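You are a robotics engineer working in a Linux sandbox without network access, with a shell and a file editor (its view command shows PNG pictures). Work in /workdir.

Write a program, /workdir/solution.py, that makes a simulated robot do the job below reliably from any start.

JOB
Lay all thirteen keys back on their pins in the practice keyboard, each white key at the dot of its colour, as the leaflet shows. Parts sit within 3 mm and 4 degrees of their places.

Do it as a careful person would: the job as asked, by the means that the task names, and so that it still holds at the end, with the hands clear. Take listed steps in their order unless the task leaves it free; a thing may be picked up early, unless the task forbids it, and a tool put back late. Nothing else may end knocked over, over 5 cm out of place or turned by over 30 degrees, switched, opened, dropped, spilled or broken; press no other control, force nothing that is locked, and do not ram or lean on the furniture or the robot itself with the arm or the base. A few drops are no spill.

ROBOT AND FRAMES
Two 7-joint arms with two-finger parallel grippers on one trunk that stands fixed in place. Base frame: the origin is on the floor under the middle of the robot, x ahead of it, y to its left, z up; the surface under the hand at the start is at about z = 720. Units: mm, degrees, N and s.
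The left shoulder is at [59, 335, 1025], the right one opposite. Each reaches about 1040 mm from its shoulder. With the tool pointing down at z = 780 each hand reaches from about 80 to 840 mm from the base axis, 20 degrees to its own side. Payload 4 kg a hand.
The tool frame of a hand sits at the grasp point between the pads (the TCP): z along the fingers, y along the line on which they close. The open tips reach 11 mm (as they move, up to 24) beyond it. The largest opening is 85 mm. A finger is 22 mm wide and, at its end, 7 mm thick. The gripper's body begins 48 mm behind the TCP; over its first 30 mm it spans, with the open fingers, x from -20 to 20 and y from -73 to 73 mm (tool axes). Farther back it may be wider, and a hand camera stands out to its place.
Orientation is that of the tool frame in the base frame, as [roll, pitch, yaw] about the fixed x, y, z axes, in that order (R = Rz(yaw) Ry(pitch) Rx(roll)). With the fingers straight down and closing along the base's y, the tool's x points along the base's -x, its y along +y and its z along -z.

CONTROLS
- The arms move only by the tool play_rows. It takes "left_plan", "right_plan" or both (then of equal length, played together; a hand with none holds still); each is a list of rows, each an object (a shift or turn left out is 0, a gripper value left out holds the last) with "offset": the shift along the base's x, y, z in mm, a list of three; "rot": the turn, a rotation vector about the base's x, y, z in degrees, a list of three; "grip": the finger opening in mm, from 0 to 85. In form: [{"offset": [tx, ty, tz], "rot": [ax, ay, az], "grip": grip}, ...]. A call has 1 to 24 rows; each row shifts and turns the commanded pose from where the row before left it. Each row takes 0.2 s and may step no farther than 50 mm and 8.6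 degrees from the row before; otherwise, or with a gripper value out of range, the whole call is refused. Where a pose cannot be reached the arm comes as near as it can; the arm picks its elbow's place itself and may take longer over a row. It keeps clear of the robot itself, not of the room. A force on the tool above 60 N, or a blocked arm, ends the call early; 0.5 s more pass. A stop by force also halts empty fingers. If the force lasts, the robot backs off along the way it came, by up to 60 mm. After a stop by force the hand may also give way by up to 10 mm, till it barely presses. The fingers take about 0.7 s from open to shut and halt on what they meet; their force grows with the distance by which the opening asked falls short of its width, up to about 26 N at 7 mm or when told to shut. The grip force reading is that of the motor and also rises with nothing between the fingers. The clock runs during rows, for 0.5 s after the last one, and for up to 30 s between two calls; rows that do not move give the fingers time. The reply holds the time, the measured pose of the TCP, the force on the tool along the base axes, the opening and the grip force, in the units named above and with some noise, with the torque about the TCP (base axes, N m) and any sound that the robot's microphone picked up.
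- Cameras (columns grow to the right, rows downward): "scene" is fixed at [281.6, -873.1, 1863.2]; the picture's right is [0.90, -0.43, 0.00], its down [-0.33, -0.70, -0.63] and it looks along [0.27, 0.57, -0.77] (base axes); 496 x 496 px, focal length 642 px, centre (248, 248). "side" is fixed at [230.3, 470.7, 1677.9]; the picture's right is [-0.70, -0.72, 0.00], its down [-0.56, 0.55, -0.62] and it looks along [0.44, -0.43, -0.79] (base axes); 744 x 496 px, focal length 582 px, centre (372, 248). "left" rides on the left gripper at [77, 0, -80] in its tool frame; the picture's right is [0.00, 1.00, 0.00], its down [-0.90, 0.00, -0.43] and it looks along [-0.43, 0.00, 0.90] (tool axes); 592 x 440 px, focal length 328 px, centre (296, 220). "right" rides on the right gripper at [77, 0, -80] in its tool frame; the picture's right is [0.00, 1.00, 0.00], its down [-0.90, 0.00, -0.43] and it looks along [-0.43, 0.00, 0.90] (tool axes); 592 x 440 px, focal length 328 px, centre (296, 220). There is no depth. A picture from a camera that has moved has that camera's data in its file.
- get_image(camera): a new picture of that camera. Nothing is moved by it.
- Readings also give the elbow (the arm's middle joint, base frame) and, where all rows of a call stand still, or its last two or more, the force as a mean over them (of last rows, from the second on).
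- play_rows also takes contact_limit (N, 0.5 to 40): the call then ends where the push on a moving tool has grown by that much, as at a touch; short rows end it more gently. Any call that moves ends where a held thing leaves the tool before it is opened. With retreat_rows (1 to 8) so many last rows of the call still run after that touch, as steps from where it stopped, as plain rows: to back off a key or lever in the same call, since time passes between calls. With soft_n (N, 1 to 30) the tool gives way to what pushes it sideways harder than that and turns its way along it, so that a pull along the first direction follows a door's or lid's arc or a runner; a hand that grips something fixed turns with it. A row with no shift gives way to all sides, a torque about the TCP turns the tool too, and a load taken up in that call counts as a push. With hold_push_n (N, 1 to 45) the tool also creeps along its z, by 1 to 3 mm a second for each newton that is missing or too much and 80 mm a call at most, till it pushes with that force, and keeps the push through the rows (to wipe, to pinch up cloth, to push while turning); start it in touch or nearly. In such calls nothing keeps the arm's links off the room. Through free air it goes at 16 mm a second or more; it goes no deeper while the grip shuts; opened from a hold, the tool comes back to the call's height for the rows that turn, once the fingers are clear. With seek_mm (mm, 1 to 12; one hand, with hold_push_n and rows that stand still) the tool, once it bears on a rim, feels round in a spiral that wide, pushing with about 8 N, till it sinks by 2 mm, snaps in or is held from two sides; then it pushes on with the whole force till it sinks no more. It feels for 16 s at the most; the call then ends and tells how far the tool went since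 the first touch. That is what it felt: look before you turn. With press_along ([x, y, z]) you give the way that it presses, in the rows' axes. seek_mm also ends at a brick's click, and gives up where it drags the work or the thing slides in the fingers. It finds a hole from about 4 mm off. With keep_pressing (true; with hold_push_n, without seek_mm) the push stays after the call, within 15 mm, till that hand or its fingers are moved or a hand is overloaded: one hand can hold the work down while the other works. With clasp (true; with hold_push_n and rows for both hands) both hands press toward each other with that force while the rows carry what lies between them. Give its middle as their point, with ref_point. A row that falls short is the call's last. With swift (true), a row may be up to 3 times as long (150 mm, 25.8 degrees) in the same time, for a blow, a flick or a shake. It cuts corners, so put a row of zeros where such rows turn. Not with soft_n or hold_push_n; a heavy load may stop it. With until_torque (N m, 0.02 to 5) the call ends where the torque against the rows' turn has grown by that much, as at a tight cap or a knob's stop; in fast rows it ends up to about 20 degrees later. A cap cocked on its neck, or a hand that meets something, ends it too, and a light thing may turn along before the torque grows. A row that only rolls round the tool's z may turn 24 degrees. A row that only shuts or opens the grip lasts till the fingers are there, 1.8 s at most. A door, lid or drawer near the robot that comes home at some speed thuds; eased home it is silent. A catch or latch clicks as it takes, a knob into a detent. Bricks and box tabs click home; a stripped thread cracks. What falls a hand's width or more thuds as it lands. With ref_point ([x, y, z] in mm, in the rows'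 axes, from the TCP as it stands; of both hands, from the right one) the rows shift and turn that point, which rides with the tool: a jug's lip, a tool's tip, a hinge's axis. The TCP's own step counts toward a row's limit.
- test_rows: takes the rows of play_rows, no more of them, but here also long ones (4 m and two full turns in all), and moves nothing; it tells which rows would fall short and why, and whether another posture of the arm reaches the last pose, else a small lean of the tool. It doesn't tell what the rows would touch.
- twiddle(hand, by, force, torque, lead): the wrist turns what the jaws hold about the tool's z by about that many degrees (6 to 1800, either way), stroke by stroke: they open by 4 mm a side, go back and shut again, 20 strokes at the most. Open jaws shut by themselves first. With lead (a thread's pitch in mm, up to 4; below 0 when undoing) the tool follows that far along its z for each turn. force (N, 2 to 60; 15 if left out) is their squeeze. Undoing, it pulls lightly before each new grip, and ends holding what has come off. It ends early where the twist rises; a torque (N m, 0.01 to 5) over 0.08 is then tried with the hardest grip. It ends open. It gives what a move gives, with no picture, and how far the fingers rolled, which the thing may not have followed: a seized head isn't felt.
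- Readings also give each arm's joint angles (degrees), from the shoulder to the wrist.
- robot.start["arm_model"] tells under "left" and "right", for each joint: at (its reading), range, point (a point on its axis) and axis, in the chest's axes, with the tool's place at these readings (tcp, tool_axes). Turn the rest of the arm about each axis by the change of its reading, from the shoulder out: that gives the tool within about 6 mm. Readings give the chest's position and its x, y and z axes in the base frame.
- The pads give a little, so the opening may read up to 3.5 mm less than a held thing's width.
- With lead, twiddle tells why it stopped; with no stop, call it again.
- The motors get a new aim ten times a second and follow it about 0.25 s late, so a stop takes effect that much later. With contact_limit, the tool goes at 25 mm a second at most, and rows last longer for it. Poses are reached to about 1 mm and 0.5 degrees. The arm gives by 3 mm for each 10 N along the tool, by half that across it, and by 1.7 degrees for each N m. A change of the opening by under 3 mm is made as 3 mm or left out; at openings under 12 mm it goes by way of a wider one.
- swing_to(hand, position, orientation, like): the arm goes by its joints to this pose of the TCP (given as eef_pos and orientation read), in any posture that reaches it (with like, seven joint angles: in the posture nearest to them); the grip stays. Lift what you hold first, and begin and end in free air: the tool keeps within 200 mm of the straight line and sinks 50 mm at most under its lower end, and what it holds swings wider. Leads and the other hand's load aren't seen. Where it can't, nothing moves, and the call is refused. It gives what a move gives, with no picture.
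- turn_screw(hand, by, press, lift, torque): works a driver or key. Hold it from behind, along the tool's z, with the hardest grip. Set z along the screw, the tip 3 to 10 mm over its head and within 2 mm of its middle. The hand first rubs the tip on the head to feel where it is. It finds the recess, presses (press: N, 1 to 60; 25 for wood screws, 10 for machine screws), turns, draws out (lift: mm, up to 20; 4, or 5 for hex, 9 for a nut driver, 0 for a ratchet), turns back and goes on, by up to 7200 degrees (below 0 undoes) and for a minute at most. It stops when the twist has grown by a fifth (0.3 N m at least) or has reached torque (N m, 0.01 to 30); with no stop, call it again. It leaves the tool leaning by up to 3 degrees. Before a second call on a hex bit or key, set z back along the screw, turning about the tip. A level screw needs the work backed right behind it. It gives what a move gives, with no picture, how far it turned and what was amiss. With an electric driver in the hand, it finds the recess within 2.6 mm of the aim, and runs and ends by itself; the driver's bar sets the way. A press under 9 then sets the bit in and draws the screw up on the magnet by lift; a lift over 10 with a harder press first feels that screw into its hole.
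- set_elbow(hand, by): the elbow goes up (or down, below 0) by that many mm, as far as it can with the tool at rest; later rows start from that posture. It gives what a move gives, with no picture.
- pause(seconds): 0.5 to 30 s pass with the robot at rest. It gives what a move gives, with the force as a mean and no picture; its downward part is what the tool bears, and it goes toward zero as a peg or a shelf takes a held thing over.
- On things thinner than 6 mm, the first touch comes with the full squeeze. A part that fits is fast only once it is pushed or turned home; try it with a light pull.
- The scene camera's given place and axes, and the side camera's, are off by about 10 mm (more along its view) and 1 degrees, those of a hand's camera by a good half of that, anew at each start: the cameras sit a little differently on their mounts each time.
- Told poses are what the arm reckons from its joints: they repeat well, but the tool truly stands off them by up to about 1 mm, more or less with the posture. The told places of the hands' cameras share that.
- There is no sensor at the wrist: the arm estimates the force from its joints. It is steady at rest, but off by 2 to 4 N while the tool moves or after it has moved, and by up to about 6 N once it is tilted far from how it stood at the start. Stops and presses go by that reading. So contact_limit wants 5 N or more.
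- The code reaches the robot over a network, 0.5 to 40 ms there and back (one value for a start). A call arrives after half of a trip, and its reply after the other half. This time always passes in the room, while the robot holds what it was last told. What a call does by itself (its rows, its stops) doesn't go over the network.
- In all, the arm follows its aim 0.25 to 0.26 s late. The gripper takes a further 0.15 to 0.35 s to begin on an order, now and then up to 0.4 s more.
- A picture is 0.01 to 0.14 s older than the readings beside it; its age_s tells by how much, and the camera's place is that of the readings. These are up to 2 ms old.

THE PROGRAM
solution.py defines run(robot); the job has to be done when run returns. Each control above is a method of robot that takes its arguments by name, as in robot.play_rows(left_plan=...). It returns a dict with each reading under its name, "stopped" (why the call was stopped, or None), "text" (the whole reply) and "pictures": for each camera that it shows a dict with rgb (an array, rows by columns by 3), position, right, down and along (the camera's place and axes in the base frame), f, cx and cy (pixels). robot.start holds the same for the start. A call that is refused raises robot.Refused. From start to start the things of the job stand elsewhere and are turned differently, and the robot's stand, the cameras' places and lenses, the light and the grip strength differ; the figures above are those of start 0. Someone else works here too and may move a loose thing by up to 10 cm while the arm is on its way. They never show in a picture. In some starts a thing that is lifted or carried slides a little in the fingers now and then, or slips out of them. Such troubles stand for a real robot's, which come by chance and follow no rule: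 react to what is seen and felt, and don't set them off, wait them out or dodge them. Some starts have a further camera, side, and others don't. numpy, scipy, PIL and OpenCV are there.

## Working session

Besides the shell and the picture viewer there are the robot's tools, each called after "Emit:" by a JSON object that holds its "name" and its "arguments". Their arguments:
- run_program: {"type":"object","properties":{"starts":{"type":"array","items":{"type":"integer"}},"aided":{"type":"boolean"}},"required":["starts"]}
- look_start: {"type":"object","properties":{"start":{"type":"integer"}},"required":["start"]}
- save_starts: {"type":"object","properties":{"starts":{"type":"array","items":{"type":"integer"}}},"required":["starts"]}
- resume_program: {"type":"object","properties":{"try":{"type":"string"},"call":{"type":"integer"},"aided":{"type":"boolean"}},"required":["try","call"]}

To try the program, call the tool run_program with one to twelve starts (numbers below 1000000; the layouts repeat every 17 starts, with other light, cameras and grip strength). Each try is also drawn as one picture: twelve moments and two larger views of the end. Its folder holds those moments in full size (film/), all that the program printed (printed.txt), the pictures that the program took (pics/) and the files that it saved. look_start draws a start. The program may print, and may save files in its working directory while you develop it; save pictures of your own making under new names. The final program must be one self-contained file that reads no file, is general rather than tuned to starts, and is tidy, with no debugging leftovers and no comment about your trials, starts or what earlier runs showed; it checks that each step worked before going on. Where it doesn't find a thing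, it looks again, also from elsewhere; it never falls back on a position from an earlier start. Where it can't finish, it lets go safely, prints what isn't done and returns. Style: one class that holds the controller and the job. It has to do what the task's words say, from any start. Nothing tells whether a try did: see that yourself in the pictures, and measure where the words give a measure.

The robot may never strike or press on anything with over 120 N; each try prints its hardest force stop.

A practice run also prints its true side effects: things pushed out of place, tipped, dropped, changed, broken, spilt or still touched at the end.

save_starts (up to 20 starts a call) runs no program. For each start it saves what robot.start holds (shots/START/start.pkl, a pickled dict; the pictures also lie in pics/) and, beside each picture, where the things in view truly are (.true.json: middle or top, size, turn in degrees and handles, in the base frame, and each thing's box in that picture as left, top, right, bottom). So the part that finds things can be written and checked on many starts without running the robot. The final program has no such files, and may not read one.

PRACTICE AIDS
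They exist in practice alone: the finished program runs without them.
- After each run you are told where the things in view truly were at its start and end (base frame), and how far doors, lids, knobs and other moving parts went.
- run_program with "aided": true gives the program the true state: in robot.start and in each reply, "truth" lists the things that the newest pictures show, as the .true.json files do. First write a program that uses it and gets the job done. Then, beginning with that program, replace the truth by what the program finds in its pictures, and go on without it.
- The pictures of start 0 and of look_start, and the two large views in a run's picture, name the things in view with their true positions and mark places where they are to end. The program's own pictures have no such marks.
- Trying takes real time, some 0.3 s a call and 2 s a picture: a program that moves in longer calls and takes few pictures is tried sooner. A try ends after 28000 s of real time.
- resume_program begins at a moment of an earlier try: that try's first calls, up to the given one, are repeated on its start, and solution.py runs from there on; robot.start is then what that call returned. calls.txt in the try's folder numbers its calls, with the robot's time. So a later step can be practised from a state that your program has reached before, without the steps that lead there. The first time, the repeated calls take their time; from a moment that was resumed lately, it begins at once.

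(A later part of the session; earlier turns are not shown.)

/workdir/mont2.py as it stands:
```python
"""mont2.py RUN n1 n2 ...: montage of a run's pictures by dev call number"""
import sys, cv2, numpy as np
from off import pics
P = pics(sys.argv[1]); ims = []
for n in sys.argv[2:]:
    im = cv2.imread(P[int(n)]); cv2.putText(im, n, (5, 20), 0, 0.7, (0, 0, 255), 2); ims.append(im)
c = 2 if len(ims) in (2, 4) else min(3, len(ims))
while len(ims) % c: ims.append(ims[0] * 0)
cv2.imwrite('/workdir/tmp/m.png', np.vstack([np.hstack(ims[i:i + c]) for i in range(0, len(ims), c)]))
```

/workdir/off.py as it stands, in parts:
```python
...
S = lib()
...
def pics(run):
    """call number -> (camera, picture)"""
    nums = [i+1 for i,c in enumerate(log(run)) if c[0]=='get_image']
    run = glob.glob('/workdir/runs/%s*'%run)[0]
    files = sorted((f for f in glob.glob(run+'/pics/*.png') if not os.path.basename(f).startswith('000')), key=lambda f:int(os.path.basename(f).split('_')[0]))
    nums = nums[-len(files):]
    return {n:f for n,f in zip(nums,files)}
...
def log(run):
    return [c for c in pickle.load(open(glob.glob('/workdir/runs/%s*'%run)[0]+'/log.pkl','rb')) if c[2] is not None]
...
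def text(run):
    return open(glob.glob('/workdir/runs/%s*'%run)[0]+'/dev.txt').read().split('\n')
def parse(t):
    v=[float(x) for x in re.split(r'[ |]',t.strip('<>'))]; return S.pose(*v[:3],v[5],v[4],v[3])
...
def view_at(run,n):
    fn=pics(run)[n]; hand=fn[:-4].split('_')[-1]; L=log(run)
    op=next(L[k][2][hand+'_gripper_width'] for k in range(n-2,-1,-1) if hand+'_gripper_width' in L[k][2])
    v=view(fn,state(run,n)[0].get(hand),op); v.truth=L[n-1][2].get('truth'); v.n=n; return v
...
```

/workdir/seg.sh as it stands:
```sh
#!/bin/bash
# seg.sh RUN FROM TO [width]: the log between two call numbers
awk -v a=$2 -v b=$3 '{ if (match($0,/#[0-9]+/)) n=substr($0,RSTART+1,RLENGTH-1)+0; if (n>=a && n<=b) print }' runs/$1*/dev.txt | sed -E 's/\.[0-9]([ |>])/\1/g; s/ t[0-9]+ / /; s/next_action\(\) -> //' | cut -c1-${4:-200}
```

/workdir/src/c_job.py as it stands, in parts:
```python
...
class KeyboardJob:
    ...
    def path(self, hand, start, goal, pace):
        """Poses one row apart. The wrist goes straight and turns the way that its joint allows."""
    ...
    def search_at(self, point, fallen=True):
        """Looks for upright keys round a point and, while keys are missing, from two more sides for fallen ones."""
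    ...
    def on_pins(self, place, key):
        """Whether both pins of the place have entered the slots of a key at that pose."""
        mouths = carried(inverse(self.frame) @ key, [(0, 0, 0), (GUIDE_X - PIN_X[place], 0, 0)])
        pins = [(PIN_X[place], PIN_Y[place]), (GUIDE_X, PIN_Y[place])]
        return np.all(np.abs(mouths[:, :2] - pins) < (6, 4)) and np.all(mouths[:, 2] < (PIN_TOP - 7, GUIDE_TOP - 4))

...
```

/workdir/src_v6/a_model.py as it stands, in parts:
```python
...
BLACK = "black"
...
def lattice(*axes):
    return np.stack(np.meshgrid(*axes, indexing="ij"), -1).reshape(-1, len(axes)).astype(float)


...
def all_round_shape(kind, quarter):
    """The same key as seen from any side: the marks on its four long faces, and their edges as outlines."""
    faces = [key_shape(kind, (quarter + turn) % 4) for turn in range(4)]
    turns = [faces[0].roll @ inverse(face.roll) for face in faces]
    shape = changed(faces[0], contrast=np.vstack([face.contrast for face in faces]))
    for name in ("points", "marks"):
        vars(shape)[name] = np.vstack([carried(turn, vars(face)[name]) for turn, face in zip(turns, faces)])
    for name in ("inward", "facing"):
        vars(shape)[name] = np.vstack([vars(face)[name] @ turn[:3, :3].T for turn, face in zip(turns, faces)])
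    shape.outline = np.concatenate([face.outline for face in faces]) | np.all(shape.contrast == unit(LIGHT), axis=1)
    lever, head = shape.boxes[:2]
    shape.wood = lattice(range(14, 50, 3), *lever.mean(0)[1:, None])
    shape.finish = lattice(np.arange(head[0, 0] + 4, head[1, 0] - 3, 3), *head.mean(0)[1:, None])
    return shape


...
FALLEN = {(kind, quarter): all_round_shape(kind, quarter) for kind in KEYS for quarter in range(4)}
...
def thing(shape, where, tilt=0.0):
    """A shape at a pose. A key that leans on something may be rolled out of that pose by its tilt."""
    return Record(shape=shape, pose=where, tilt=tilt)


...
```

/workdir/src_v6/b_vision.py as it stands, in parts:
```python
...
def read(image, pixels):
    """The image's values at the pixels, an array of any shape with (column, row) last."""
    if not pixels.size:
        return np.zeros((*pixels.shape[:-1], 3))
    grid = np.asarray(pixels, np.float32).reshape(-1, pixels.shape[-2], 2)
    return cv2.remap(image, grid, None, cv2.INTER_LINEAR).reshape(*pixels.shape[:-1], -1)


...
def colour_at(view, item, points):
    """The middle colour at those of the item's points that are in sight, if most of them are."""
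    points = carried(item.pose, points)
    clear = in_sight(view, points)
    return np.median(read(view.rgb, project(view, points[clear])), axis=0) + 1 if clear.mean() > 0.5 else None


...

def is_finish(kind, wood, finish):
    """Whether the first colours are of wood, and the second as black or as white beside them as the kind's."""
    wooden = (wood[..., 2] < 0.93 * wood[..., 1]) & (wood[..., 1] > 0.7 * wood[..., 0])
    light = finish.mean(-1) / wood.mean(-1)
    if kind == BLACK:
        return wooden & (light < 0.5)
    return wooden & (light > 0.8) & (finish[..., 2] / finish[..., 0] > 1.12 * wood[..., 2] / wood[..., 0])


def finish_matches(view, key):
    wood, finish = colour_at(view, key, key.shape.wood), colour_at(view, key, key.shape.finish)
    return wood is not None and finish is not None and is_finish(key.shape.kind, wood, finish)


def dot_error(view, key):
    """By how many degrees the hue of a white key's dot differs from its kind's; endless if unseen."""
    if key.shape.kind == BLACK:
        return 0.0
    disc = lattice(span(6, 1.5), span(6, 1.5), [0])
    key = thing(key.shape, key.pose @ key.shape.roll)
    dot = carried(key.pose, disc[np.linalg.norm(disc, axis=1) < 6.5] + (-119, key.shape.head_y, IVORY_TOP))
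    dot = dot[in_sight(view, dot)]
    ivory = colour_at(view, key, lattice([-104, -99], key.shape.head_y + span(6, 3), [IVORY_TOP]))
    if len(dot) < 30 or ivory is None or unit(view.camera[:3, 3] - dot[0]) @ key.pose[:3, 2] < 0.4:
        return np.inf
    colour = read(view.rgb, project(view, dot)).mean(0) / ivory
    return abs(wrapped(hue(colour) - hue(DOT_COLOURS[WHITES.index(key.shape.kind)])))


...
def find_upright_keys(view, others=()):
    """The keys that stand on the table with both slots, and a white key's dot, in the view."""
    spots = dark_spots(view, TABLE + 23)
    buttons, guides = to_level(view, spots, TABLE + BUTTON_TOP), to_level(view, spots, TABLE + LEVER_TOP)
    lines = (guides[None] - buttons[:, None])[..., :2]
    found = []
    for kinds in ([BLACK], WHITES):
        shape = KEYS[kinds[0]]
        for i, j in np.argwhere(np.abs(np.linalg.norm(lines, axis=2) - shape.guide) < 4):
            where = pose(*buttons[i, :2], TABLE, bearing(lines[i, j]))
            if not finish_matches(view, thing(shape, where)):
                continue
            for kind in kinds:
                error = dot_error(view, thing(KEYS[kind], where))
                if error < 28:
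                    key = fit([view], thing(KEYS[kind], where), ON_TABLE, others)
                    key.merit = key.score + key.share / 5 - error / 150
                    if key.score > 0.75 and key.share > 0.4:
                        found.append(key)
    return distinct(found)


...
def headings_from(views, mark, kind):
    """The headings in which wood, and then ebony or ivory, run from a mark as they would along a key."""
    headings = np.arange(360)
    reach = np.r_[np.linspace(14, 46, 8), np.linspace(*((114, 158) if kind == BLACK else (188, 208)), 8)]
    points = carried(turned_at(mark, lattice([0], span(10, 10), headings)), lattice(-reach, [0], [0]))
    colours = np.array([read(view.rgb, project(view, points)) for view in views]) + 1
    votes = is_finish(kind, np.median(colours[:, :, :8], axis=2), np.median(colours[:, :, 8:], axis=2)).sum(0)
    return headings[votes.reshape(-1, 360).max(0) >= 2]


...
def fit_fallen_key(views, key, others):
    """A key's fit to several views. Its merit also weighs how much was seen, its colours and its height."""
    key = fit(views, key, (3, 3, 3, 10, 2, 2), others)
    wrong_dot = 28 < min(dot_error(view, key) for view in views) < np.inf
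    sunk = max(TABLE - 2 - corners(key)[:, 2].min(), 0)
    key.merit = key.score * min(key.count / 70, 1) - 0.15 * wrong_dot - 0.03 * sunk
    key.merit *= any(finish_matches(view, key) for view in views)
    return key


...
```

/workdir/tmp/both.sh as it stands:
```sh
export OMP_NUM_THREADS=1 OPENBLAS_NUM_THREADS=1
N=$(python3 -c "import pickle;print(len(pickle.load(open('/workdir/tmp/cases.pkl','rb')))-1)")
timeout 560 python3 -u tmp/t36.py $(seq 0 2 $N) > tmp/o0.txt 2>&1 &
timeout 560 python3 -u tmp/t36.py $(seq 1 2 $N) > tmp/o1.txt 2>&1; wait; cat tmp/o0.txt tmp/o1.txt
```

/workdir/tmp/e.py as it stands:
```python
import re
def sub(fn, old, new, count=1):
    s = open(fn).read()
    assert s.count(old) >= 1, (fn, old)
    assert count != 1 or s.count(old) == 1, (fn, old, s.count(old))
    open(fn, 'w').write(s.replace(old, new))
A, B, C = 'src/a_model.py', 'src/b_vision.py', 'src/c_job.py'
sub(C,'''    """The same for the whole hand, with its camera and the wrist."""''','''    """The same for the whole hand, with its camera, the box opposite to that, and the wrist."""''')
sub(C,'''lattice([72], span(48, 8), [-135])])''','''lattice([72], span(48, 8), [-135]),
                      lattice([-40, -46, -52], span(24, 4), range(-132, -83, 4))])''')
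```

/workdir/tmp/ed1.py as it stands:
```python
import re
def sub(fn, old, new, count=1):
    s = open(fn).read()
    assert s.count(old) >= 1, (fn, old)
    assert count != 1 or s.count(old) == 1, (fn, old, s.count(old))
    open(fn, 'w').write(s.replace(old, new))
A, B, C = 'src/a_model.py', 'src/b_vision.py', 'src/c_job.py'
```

View /workdir/tmp/m.png

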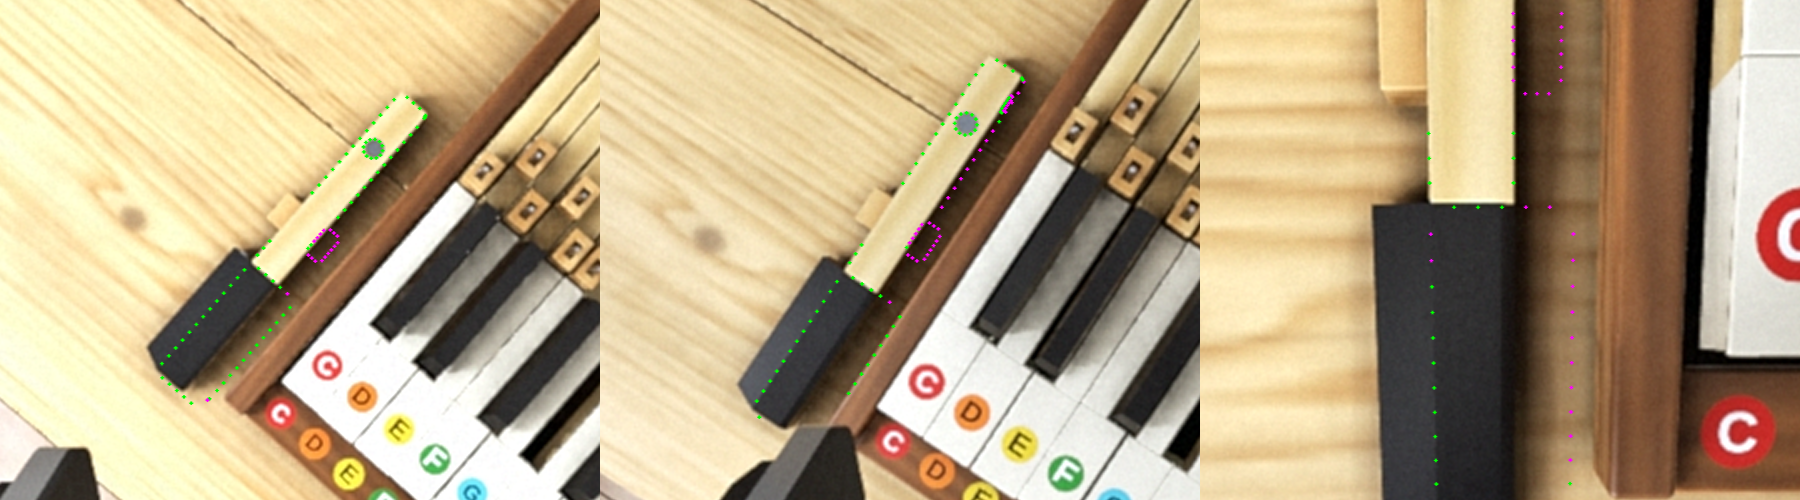

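```bash
cd /workdir && cat > tmp/t50.py <<'E'
import sys; sys.path.insert(0,'/workdir')
from off import *
R=[];U=[]; seen=set()
def ratios(v,k,pts):
    w,f=S.colour_at(v,k,k.shape.wood),S.colour_at(v,k,pts)
    if w is None or f is None: return (np.nan,np.nan)
    return f.mean()/w.mean(), f[2]/f[0]/(w[2]/w[0])
for run in sorted(glob.glob('runs/01[789]*'))[int(sys.argv[1])::2]:
    r=os.path.basename(run); P=pics(r)
    for l in text(r):
        m=re.search(r'fallen (\[.*?\]).*-> black/(\d)(<.*>).*merit (\S+)',l)
        if not m or float(m.group(4))<.55: continue
        p=parse(m.group(3)); q=int(m.group(2)); tag=(r,q,round(p[0,3]/15),round(p[1,3]/15))
        if tag in seen: continue
        seen.add(tag); V=[view_at(r,n) for n in eval(m.group(1))]; row=[]
        for qq in (q,(q+2)%4):
            sh=S.FALLEN['black',qq]; b=sh.boxes[2]; pts=S.lattice(np.arange(b[0,0]+4,b[1,0]-3,3),*b.mean(0)[1:,None])
            x=np.array([ratios(v,S.thing(sh,p),pts) for v in V]); row.append(np.max(np.where(x[:,0]<.5,x[:,1],0)))
        R.append((q%2,*row))
        if row[0]<1.25 or (q%2 and row[1]>1): print(r,m.group(1),q,m.group(3),np.round(row,2))
R=np.array(R); print(len(R),np.percentile(R[:,1],[0,5,50]),np.percentile(R[R[:,0]==1,2],[50,90,100]))
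E
export OMP_NUM_THREADS=1 OPENBLAS_NUM_THREADS=1; timeout 550 python3 tmp/t50.py 0 > tmp/o0.txt 2>&1 & timeout 550 python3 tmp/t50.py 1 > tmp/o1.txt 2>&1; wait; cat tmp/o0.txt tmp/o1.txt
```

```text
017_start100 [193, 195, 197] 1 <561.3 -432.9 778.3|-5.3 1.3 -35.3> [1.44 1.13]
017_start92 [167, 169, 171] 3 <655.1 -64.1 773.8|38.6 15.9 139.7> [1.25 0.9 ]
018_start106 [292, 294, 296] 1 <686.4 -201.8 720.1|-2.2 -0.5 132.5> [1.25 0.  ]
018_start106 [526, 528, 530] 3 <307.8 -709.1 720.2|-0.3 -0.5 -47.4> [1.24 0.  ]
019_start124 [263, 265, 267] 2 <626.9 -323.6 730.7|31.8 1.1 -41.2> [1.08 1.21]
019_start124 [346, 348, 350] 1 <622.9 -326.7 720.7|-2.0 -0.1 -40.8> [0.   1.66]
019_start124 [664, 666, 668] 1 <616.8 -296.6 720.3|2.8 -0.4 -41.0> [0.75 1.54]
019_start126 [356, 358, 360] 1 <663.9 67.4 777.7|27.9 2.0 -163.9> [0.45 1.19]
019_start126 [427, 429, 431] 1 <677.9 192.2 720.4|2.9 -1.5 -179.7> [1.19 0.  ]
019_start126 [447, 449, 451] 1 <647.3 183.1 719.4|-2.9 -1.2 178.4> [1.11 0.  ]
48 [0.   0.87 1.38] [0.   0.88 1.66]
017_start85 [494, 496, 498] 1 <709.5 98.7 721.3|3.3 0.1 -3.1> [0.62 1.39]
21 [0.62 1.25 1.56] [0.   0.78 1.39]
```

```bash
cd /workdir && cat > tmp/t51.py <<'E'
import sys; sys.path.insert(0,'/workdir')
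from off import *
out=[]
for run in sorted(glob.glob('runs/01[56789]*'))[int(sys.argv[1])::2]:
    r=os.path.basename(run); P=pics(r); R=[]
    ns=[int(l[1:].split()[0]) for l in text(r) if ' search_at(' in l][:4]
    for n in ns:
        if n not in P: continue
        v=view_at(r,n)
        for k in S.find_upright_keys(v):
            if k.shape.kind=='black':
                w,f=S.colour_at(v,k,k.shape.wood),S.colour_at(v,k,k.shape.finish)
                if w is not None and f is not None: R.append(f[2]/f[0]/(w[2]/w[0]))
    out.append('%.2f'%min(R))
print(sorted(out))
E
export OMP_NUM_THREADS=1 OPENBLAS_NUM_THREADS=1; timeout 550 python3 tmp/t51.py 0 > tmp/o0.txt 2>&1 & timeout 550 python3 tmp/t51.py 1 > tmp/o1.txt 2>&1; wait; cat tmp/o0.txt tmp/o1.txt
```

```text
['0.76', '0.91', '0.93', '0.95', '0.96', '1.03', '1.05', '1.12', '1.17', '1.22', '1.23', '1.23', '1.24', '1.25', '1.25', '1.26', '1.26', '1.30', '1.33', '1.34', '1.37']
['0.73', '0.81', '1.08', '1.09', '1.11', '1.11', '1.13', '1.16', '1.17', '1.17', '1.18', '1.19', '1.20', '1.21', '1.22', '1.23', '1.28', '1.34', '1.34', '1.44']
```

```bash
cd /workdir && cat tmp/ed1.py > tmp/e.py && cat >> tmp/e.py <<'E'
sub(A,'''    lever, head = shape.boxes[:2]
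    shape.wood = lattice(range(14, 50, 3), *lever.mean(0)[1:, None])
    shape.finish = lattice(np.arange(head[0, 0] + 4, head[1, 0] - 3, 3), *head.mean(0)[1:, None])
''','''    lever, finish = shape.boxes[0], shape.boxes[2 if kind == BLACK else 1]
    shape.wood = lattice(range(14, 50, 3), *lever.mean(0)[1:, None])
    shape.finish = lattice(np.arange(finish[0, 0] + 4, finish[1, 0] - 3, 3), *finish.mean(0)[1:, None])
''')
s=open(B).read(); a=s.index('def is_finish'); b=s.index('def dot_error')
s=s[:a]+'''def likeness(kind, wood, finish):
    """From 0 to 1: how well the first colours pass for wood, and the second for the kind's ebony or ivory."""
    wooden = (wood[..., 2] < 0.93 * wood[..., 1]) & (wood[..., 1] > 0.7 * wood[..., 0])
    lighter = finish.mean(-1) / wood.mean(-1)
    bluer = finish[..., 2] / finish[..., 0] * wood[..., 0] / wood[..., 2]
    if kind == BLACK:                # a shadow on wood is as dark as ebony, but browner
        return (wooden & (lighter < 0.5)) * np.minimum(0.6 + bluer / 3, 1)
    return wooden & (lighter > 0.8) & (bluer > 1.12)


def colour_match(view, key):
    wood, finish = colour_at(view, key, key.shape.wood), colour_at(view, key, key.shape.finish)
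    return 0.0 if wood is None or finish is None else float(likeness(key.shape.kind, wood, finish))


'''+s[b:]
open(B,'w').write(s)
sub(B,'if not finish_matches(view, thing(shape, where)):','if not colour_match(view, thing(shape, where)):')
sub(B,'''    votes = is_finish(kind, np.median(colours[:, :, :8], axis=2), np.median(colours[:, :, 8:], axis=2)).sum(0)
''','''    wood, finish = (np.median(half, axis=2) for half in np.split(colours, 2, axis=2))
    votes = np.count_nonzero(likeness(kind, wood, finish), axis=0)
''')
sub(B,'any(finish_matches(view, key) for view in views)','max(colour_match(view, key) for view in views)')
E
python3 tmp/e.py; grep -n "is_finish\|finish_matches" src/*.py; python3 tmp/cases.py 017 018 019
```

```text
105 19
```

```bash
cd /workdir && bash tmp/both.sh
```

```text
28 97 325 black z726 t90 best 0.67 d0.7 a0 good 0.67 bad 0.00
60 111 389 black z726 t90 None good 0.00 bad 0.00
72 124 370 black z726 t90 None good 0.00 bad 0.00
84 126 356 black z786 t62 best 0.61 d1.6 a3 good 0.61 bad 0.00
51 53 time 6.2 8.7 good [0.61 0.76 0.86] bad [0. 0. 0.]
29 97 399 black z726 t90 best 0.65 d0.9 a7 good 0.65 bad 0.00
69 124 263 black z734 t145 best 0.70 d0.9 a3 good 0.70 bad 0.00
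52 52 time 6.2 8.7 good [0.65 0.77 0.88] bad [0. 0. 0.]
```

```bash
cd /workdir && grep -c "on_pins.*True" runs/01[2-9]*/dev.txt | awk -F: '{s+=$2} END {print s}'; grep "on_pins.*False" runs/01[2-9]*/dev.txt | cut -c1-120; ./seg.sh 019_start126 205 219 200; python3 mont2.py 019_start126 218 221 235; python3 -c "
from off import *
L=log('019_start126')
for n in (218,221,228,232,235): print(n,[(t['centre'],t['yaw'],t['tilt']) for t in L[n-1][2]['truth'] if t['name']=='black key' and abs(t['centre'][1])<10])
print([l for l in L[219][2]['text'].split('\n') if 'right' not in l and 'chest' not in l])"
```

```text
720
runs/013_start37/dev.txt:#314 t548 on_pins(8, <713.0 -160.0 776.6|-0.2 -2.9 -1.7>) -> False 
runs/014_start59/dev.txt:#523 t900 on_pins(12, <508.2 -548.6 777.2|-0.1 0.0 -41.7>) -> False 
runs/016_start100/dev.txt:#347 t637 on_pins(6, <549.6 -442.5 775.3|0.4 -0.2 -37.0>) -> False 
runs/016_start100/dev.txt:#354 t644 on_pins(6, <549.4 -442.1 776.7|-0.3 0.1 -36.3>) -> False 
runs/016_start100/dev.txt:#361 t651 on_pins(6, <548.7 -441.8 775.7|0.4 0.0 -36.8>) -> False 
runs/016_start100/dev.txt:#390 t703 on_pins(6, <549.5 -443.1 775.9|-0.0 -0.1 -36.3>) -> False 
runs/016_start100/dev.txt:#397 t710 on_pins(6, <549.1 -442.4 776.1|-0.1 -0.1 -36.8>) -> False 
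runs/016_start100/dev.txt:#695 t1186 on_pins(5, <541.9 -419.1 791.7|0.4 0.1 -36.2>) -> False 
runs/016_start100/dev.txt:#702 t1191 on_pins(5, <541.1 -419.5 791.0|0.4 -0.4 -36.4>) -> False 
runs/016_start100/dev.txt:#709 t1197 on_pins(5, <539.8 -418.8 791.2|-0.0 0.2 -36.5>) -> False 
runs/016_start100/dev.txt:#738 t1249 on_pins(5, <539.3 -420.4 789.1|-0.1 0.3 -36.6>) -> False 
runs/016_start100/dev.txt:#745 t1254 on_pins(5, <541.7 -419.0 790.6|0.3 -0.3 -36.5>) -> False 
runs/016_start100/dev.txt:#752 t1260 on_pins(5, <540.7 -418.9 790.7|-0.1 -0.1 -36.4>) -> False 
runs/016_start100/dev.txt:#781 t1312 on_pins(5, <541.9 -417.7 791.7|0.5 0.0 -36.1>) -> False 
runs/016_start100/dev.txt:#788 t1318 on_pins(5, <540.3 -419.8 789.7|-0.2 0.3 -36.1>) -> False 
runs/016_start100/dev.txt:#795 t1324 on_pins(5, <542.3 -417.8 791.4|0.3 -0.1 -36.4>) -> False 
runs/016_start100/dev.txt:#828 t1381 on_pins(5, <540.6 -420.1 789.4|0.2 -0.2 -36.4>) -> False 
runs/016_start100/dev.txt:#835 t1387 on_pins(5, <540.4 -420.0 789.4|0.1 0.0 -36.2>) -> False 
runs/016_start100/dev.txt:#842 t1393 on_pins(5, <541.2 -419.1 790.4|0.1 -0.2 -36.5>) -> False 
runs/016_start92/dev.txt:#722 t1556 on_pins(8, <665.9 -5.9 788.2|0.1 0.1 170.9>) -> False 
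runs/016_start92/dev.txt:#729 t1562 on_pins(8, <666.8 -4.9 789.7|-0.2 0.2 170.6>) -> False 
runs/016_start92/dev.txt:#736 t1568 on_pins(8, <666.0 -5.5 789.4|0.0 0.3 170.7>) -> False 
runs/016_start92/dev.txt:#765 t1627 on_pins(8, <666.1 -4.6 779.7|-0.1 -0.0 171.0>) -> False 
runs/016_start92/dev.txt:#772 t1634 on_pins(8, <666.7 -5.1 779.9|-0.1 -0.1 170.5>) -> False 
runs/016_start92/dev.txt:#779 t1640 on_pins(8, <666.6 -5.4 779.8|0.2 0.1 171.0>) -> False 
runs/016_start92/dev.txt:#808 t1701 on_pins(8, <666.6 -5.4 780.0|0.1 0.0 170.8>) -> False 
runs/016_start92/dev.txt:#815 t1707 on_pins(8, <665.1 -4.9 779.8|0.1 0.0 170.5>) -> False 
runs/016_start92/dev.txt:#822 t1714 on_pins(8, <667.6 -5.4 779.9|0.1 -0.0 171.1>) -> False 
runs/019_start126/dev.txt:#221 t406 on_pins(6, <656.5 -1.3 775.1|-0.0 0.1 177.9>) -> False 
runs/019_start126/dev.txt:#228 t413 on_pins(6, <656.2 -0.9 774.6|-0.1 0.1 178.0>) -> False 
#213 check_hold(left, view213) -> True s=0.98 n=74 w=12 F=[0.0, 0.1, 0.2] <25 0 27|180 -4 -0>
#213 take(black/0<734 224 720|-0 -0 2> s=1.00 n=79, plan(left c=21 tip=[27.  0.  4.] 180 -5 0>)) -> True s=0.98 n=74 w=12 q=[7.6, 68.9, -3.8, 43.8, 5.1, 62.7, -13.4]
#215 check_hold(left, view215) -> True s=0.94 n=72 w=12 F=[0.3, 1.2, -0.6] <25 0 27|180 -4 -0>
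#218 check_hold(left, view218) -> True s=0.91 n=72 w=12 F=[0.7, 1.9, -1.4] <24 0 27|180 -4 -0>
#218 frame_in(view218, <703 1 720|0 0 178>) -> <703 0 719|-0 0 177> s=0.90 n=209
218 [([666.0, -2.0, 817.0], 88.0, 0)]
221 [([667.0, -2.0, 791.0], 88.0, 1)]
228 [([667.0, -1.0, 791.0], 88.0, 1)]
232 [([668.0, -2.0, 818.0], 88.0, 1)]
235 [([667.0, -1.0, 779.0], 88.0, 1)]
['time: 406.1', 'left_eef_pos: [632.3, -0.5, 802.2]', 'left_orientation: [180.0, -4.6, 177.7]', 'left_ft_force: [-0.3, 0.1, -0.3]', 'left_wrist_torque: [0.02, 0.15, 0.13]', 'left_gripper_width: 12.1', 'left_grip_force: 25.3', 'left_joint angles: [18.8, 69.5, -37.0, 40.5, 32.3, 81.0, 140.4]', 'left_elbow: [434.0, 209.8, 1176.2]', "left joints allow a turn about the tool's z of: [40.0, -340.0]", "stopped in row 6 (left hand): the force on the tool changed by as much as was asked; the commanded pose now lies on the row's line, as far along as the tool got"]
```

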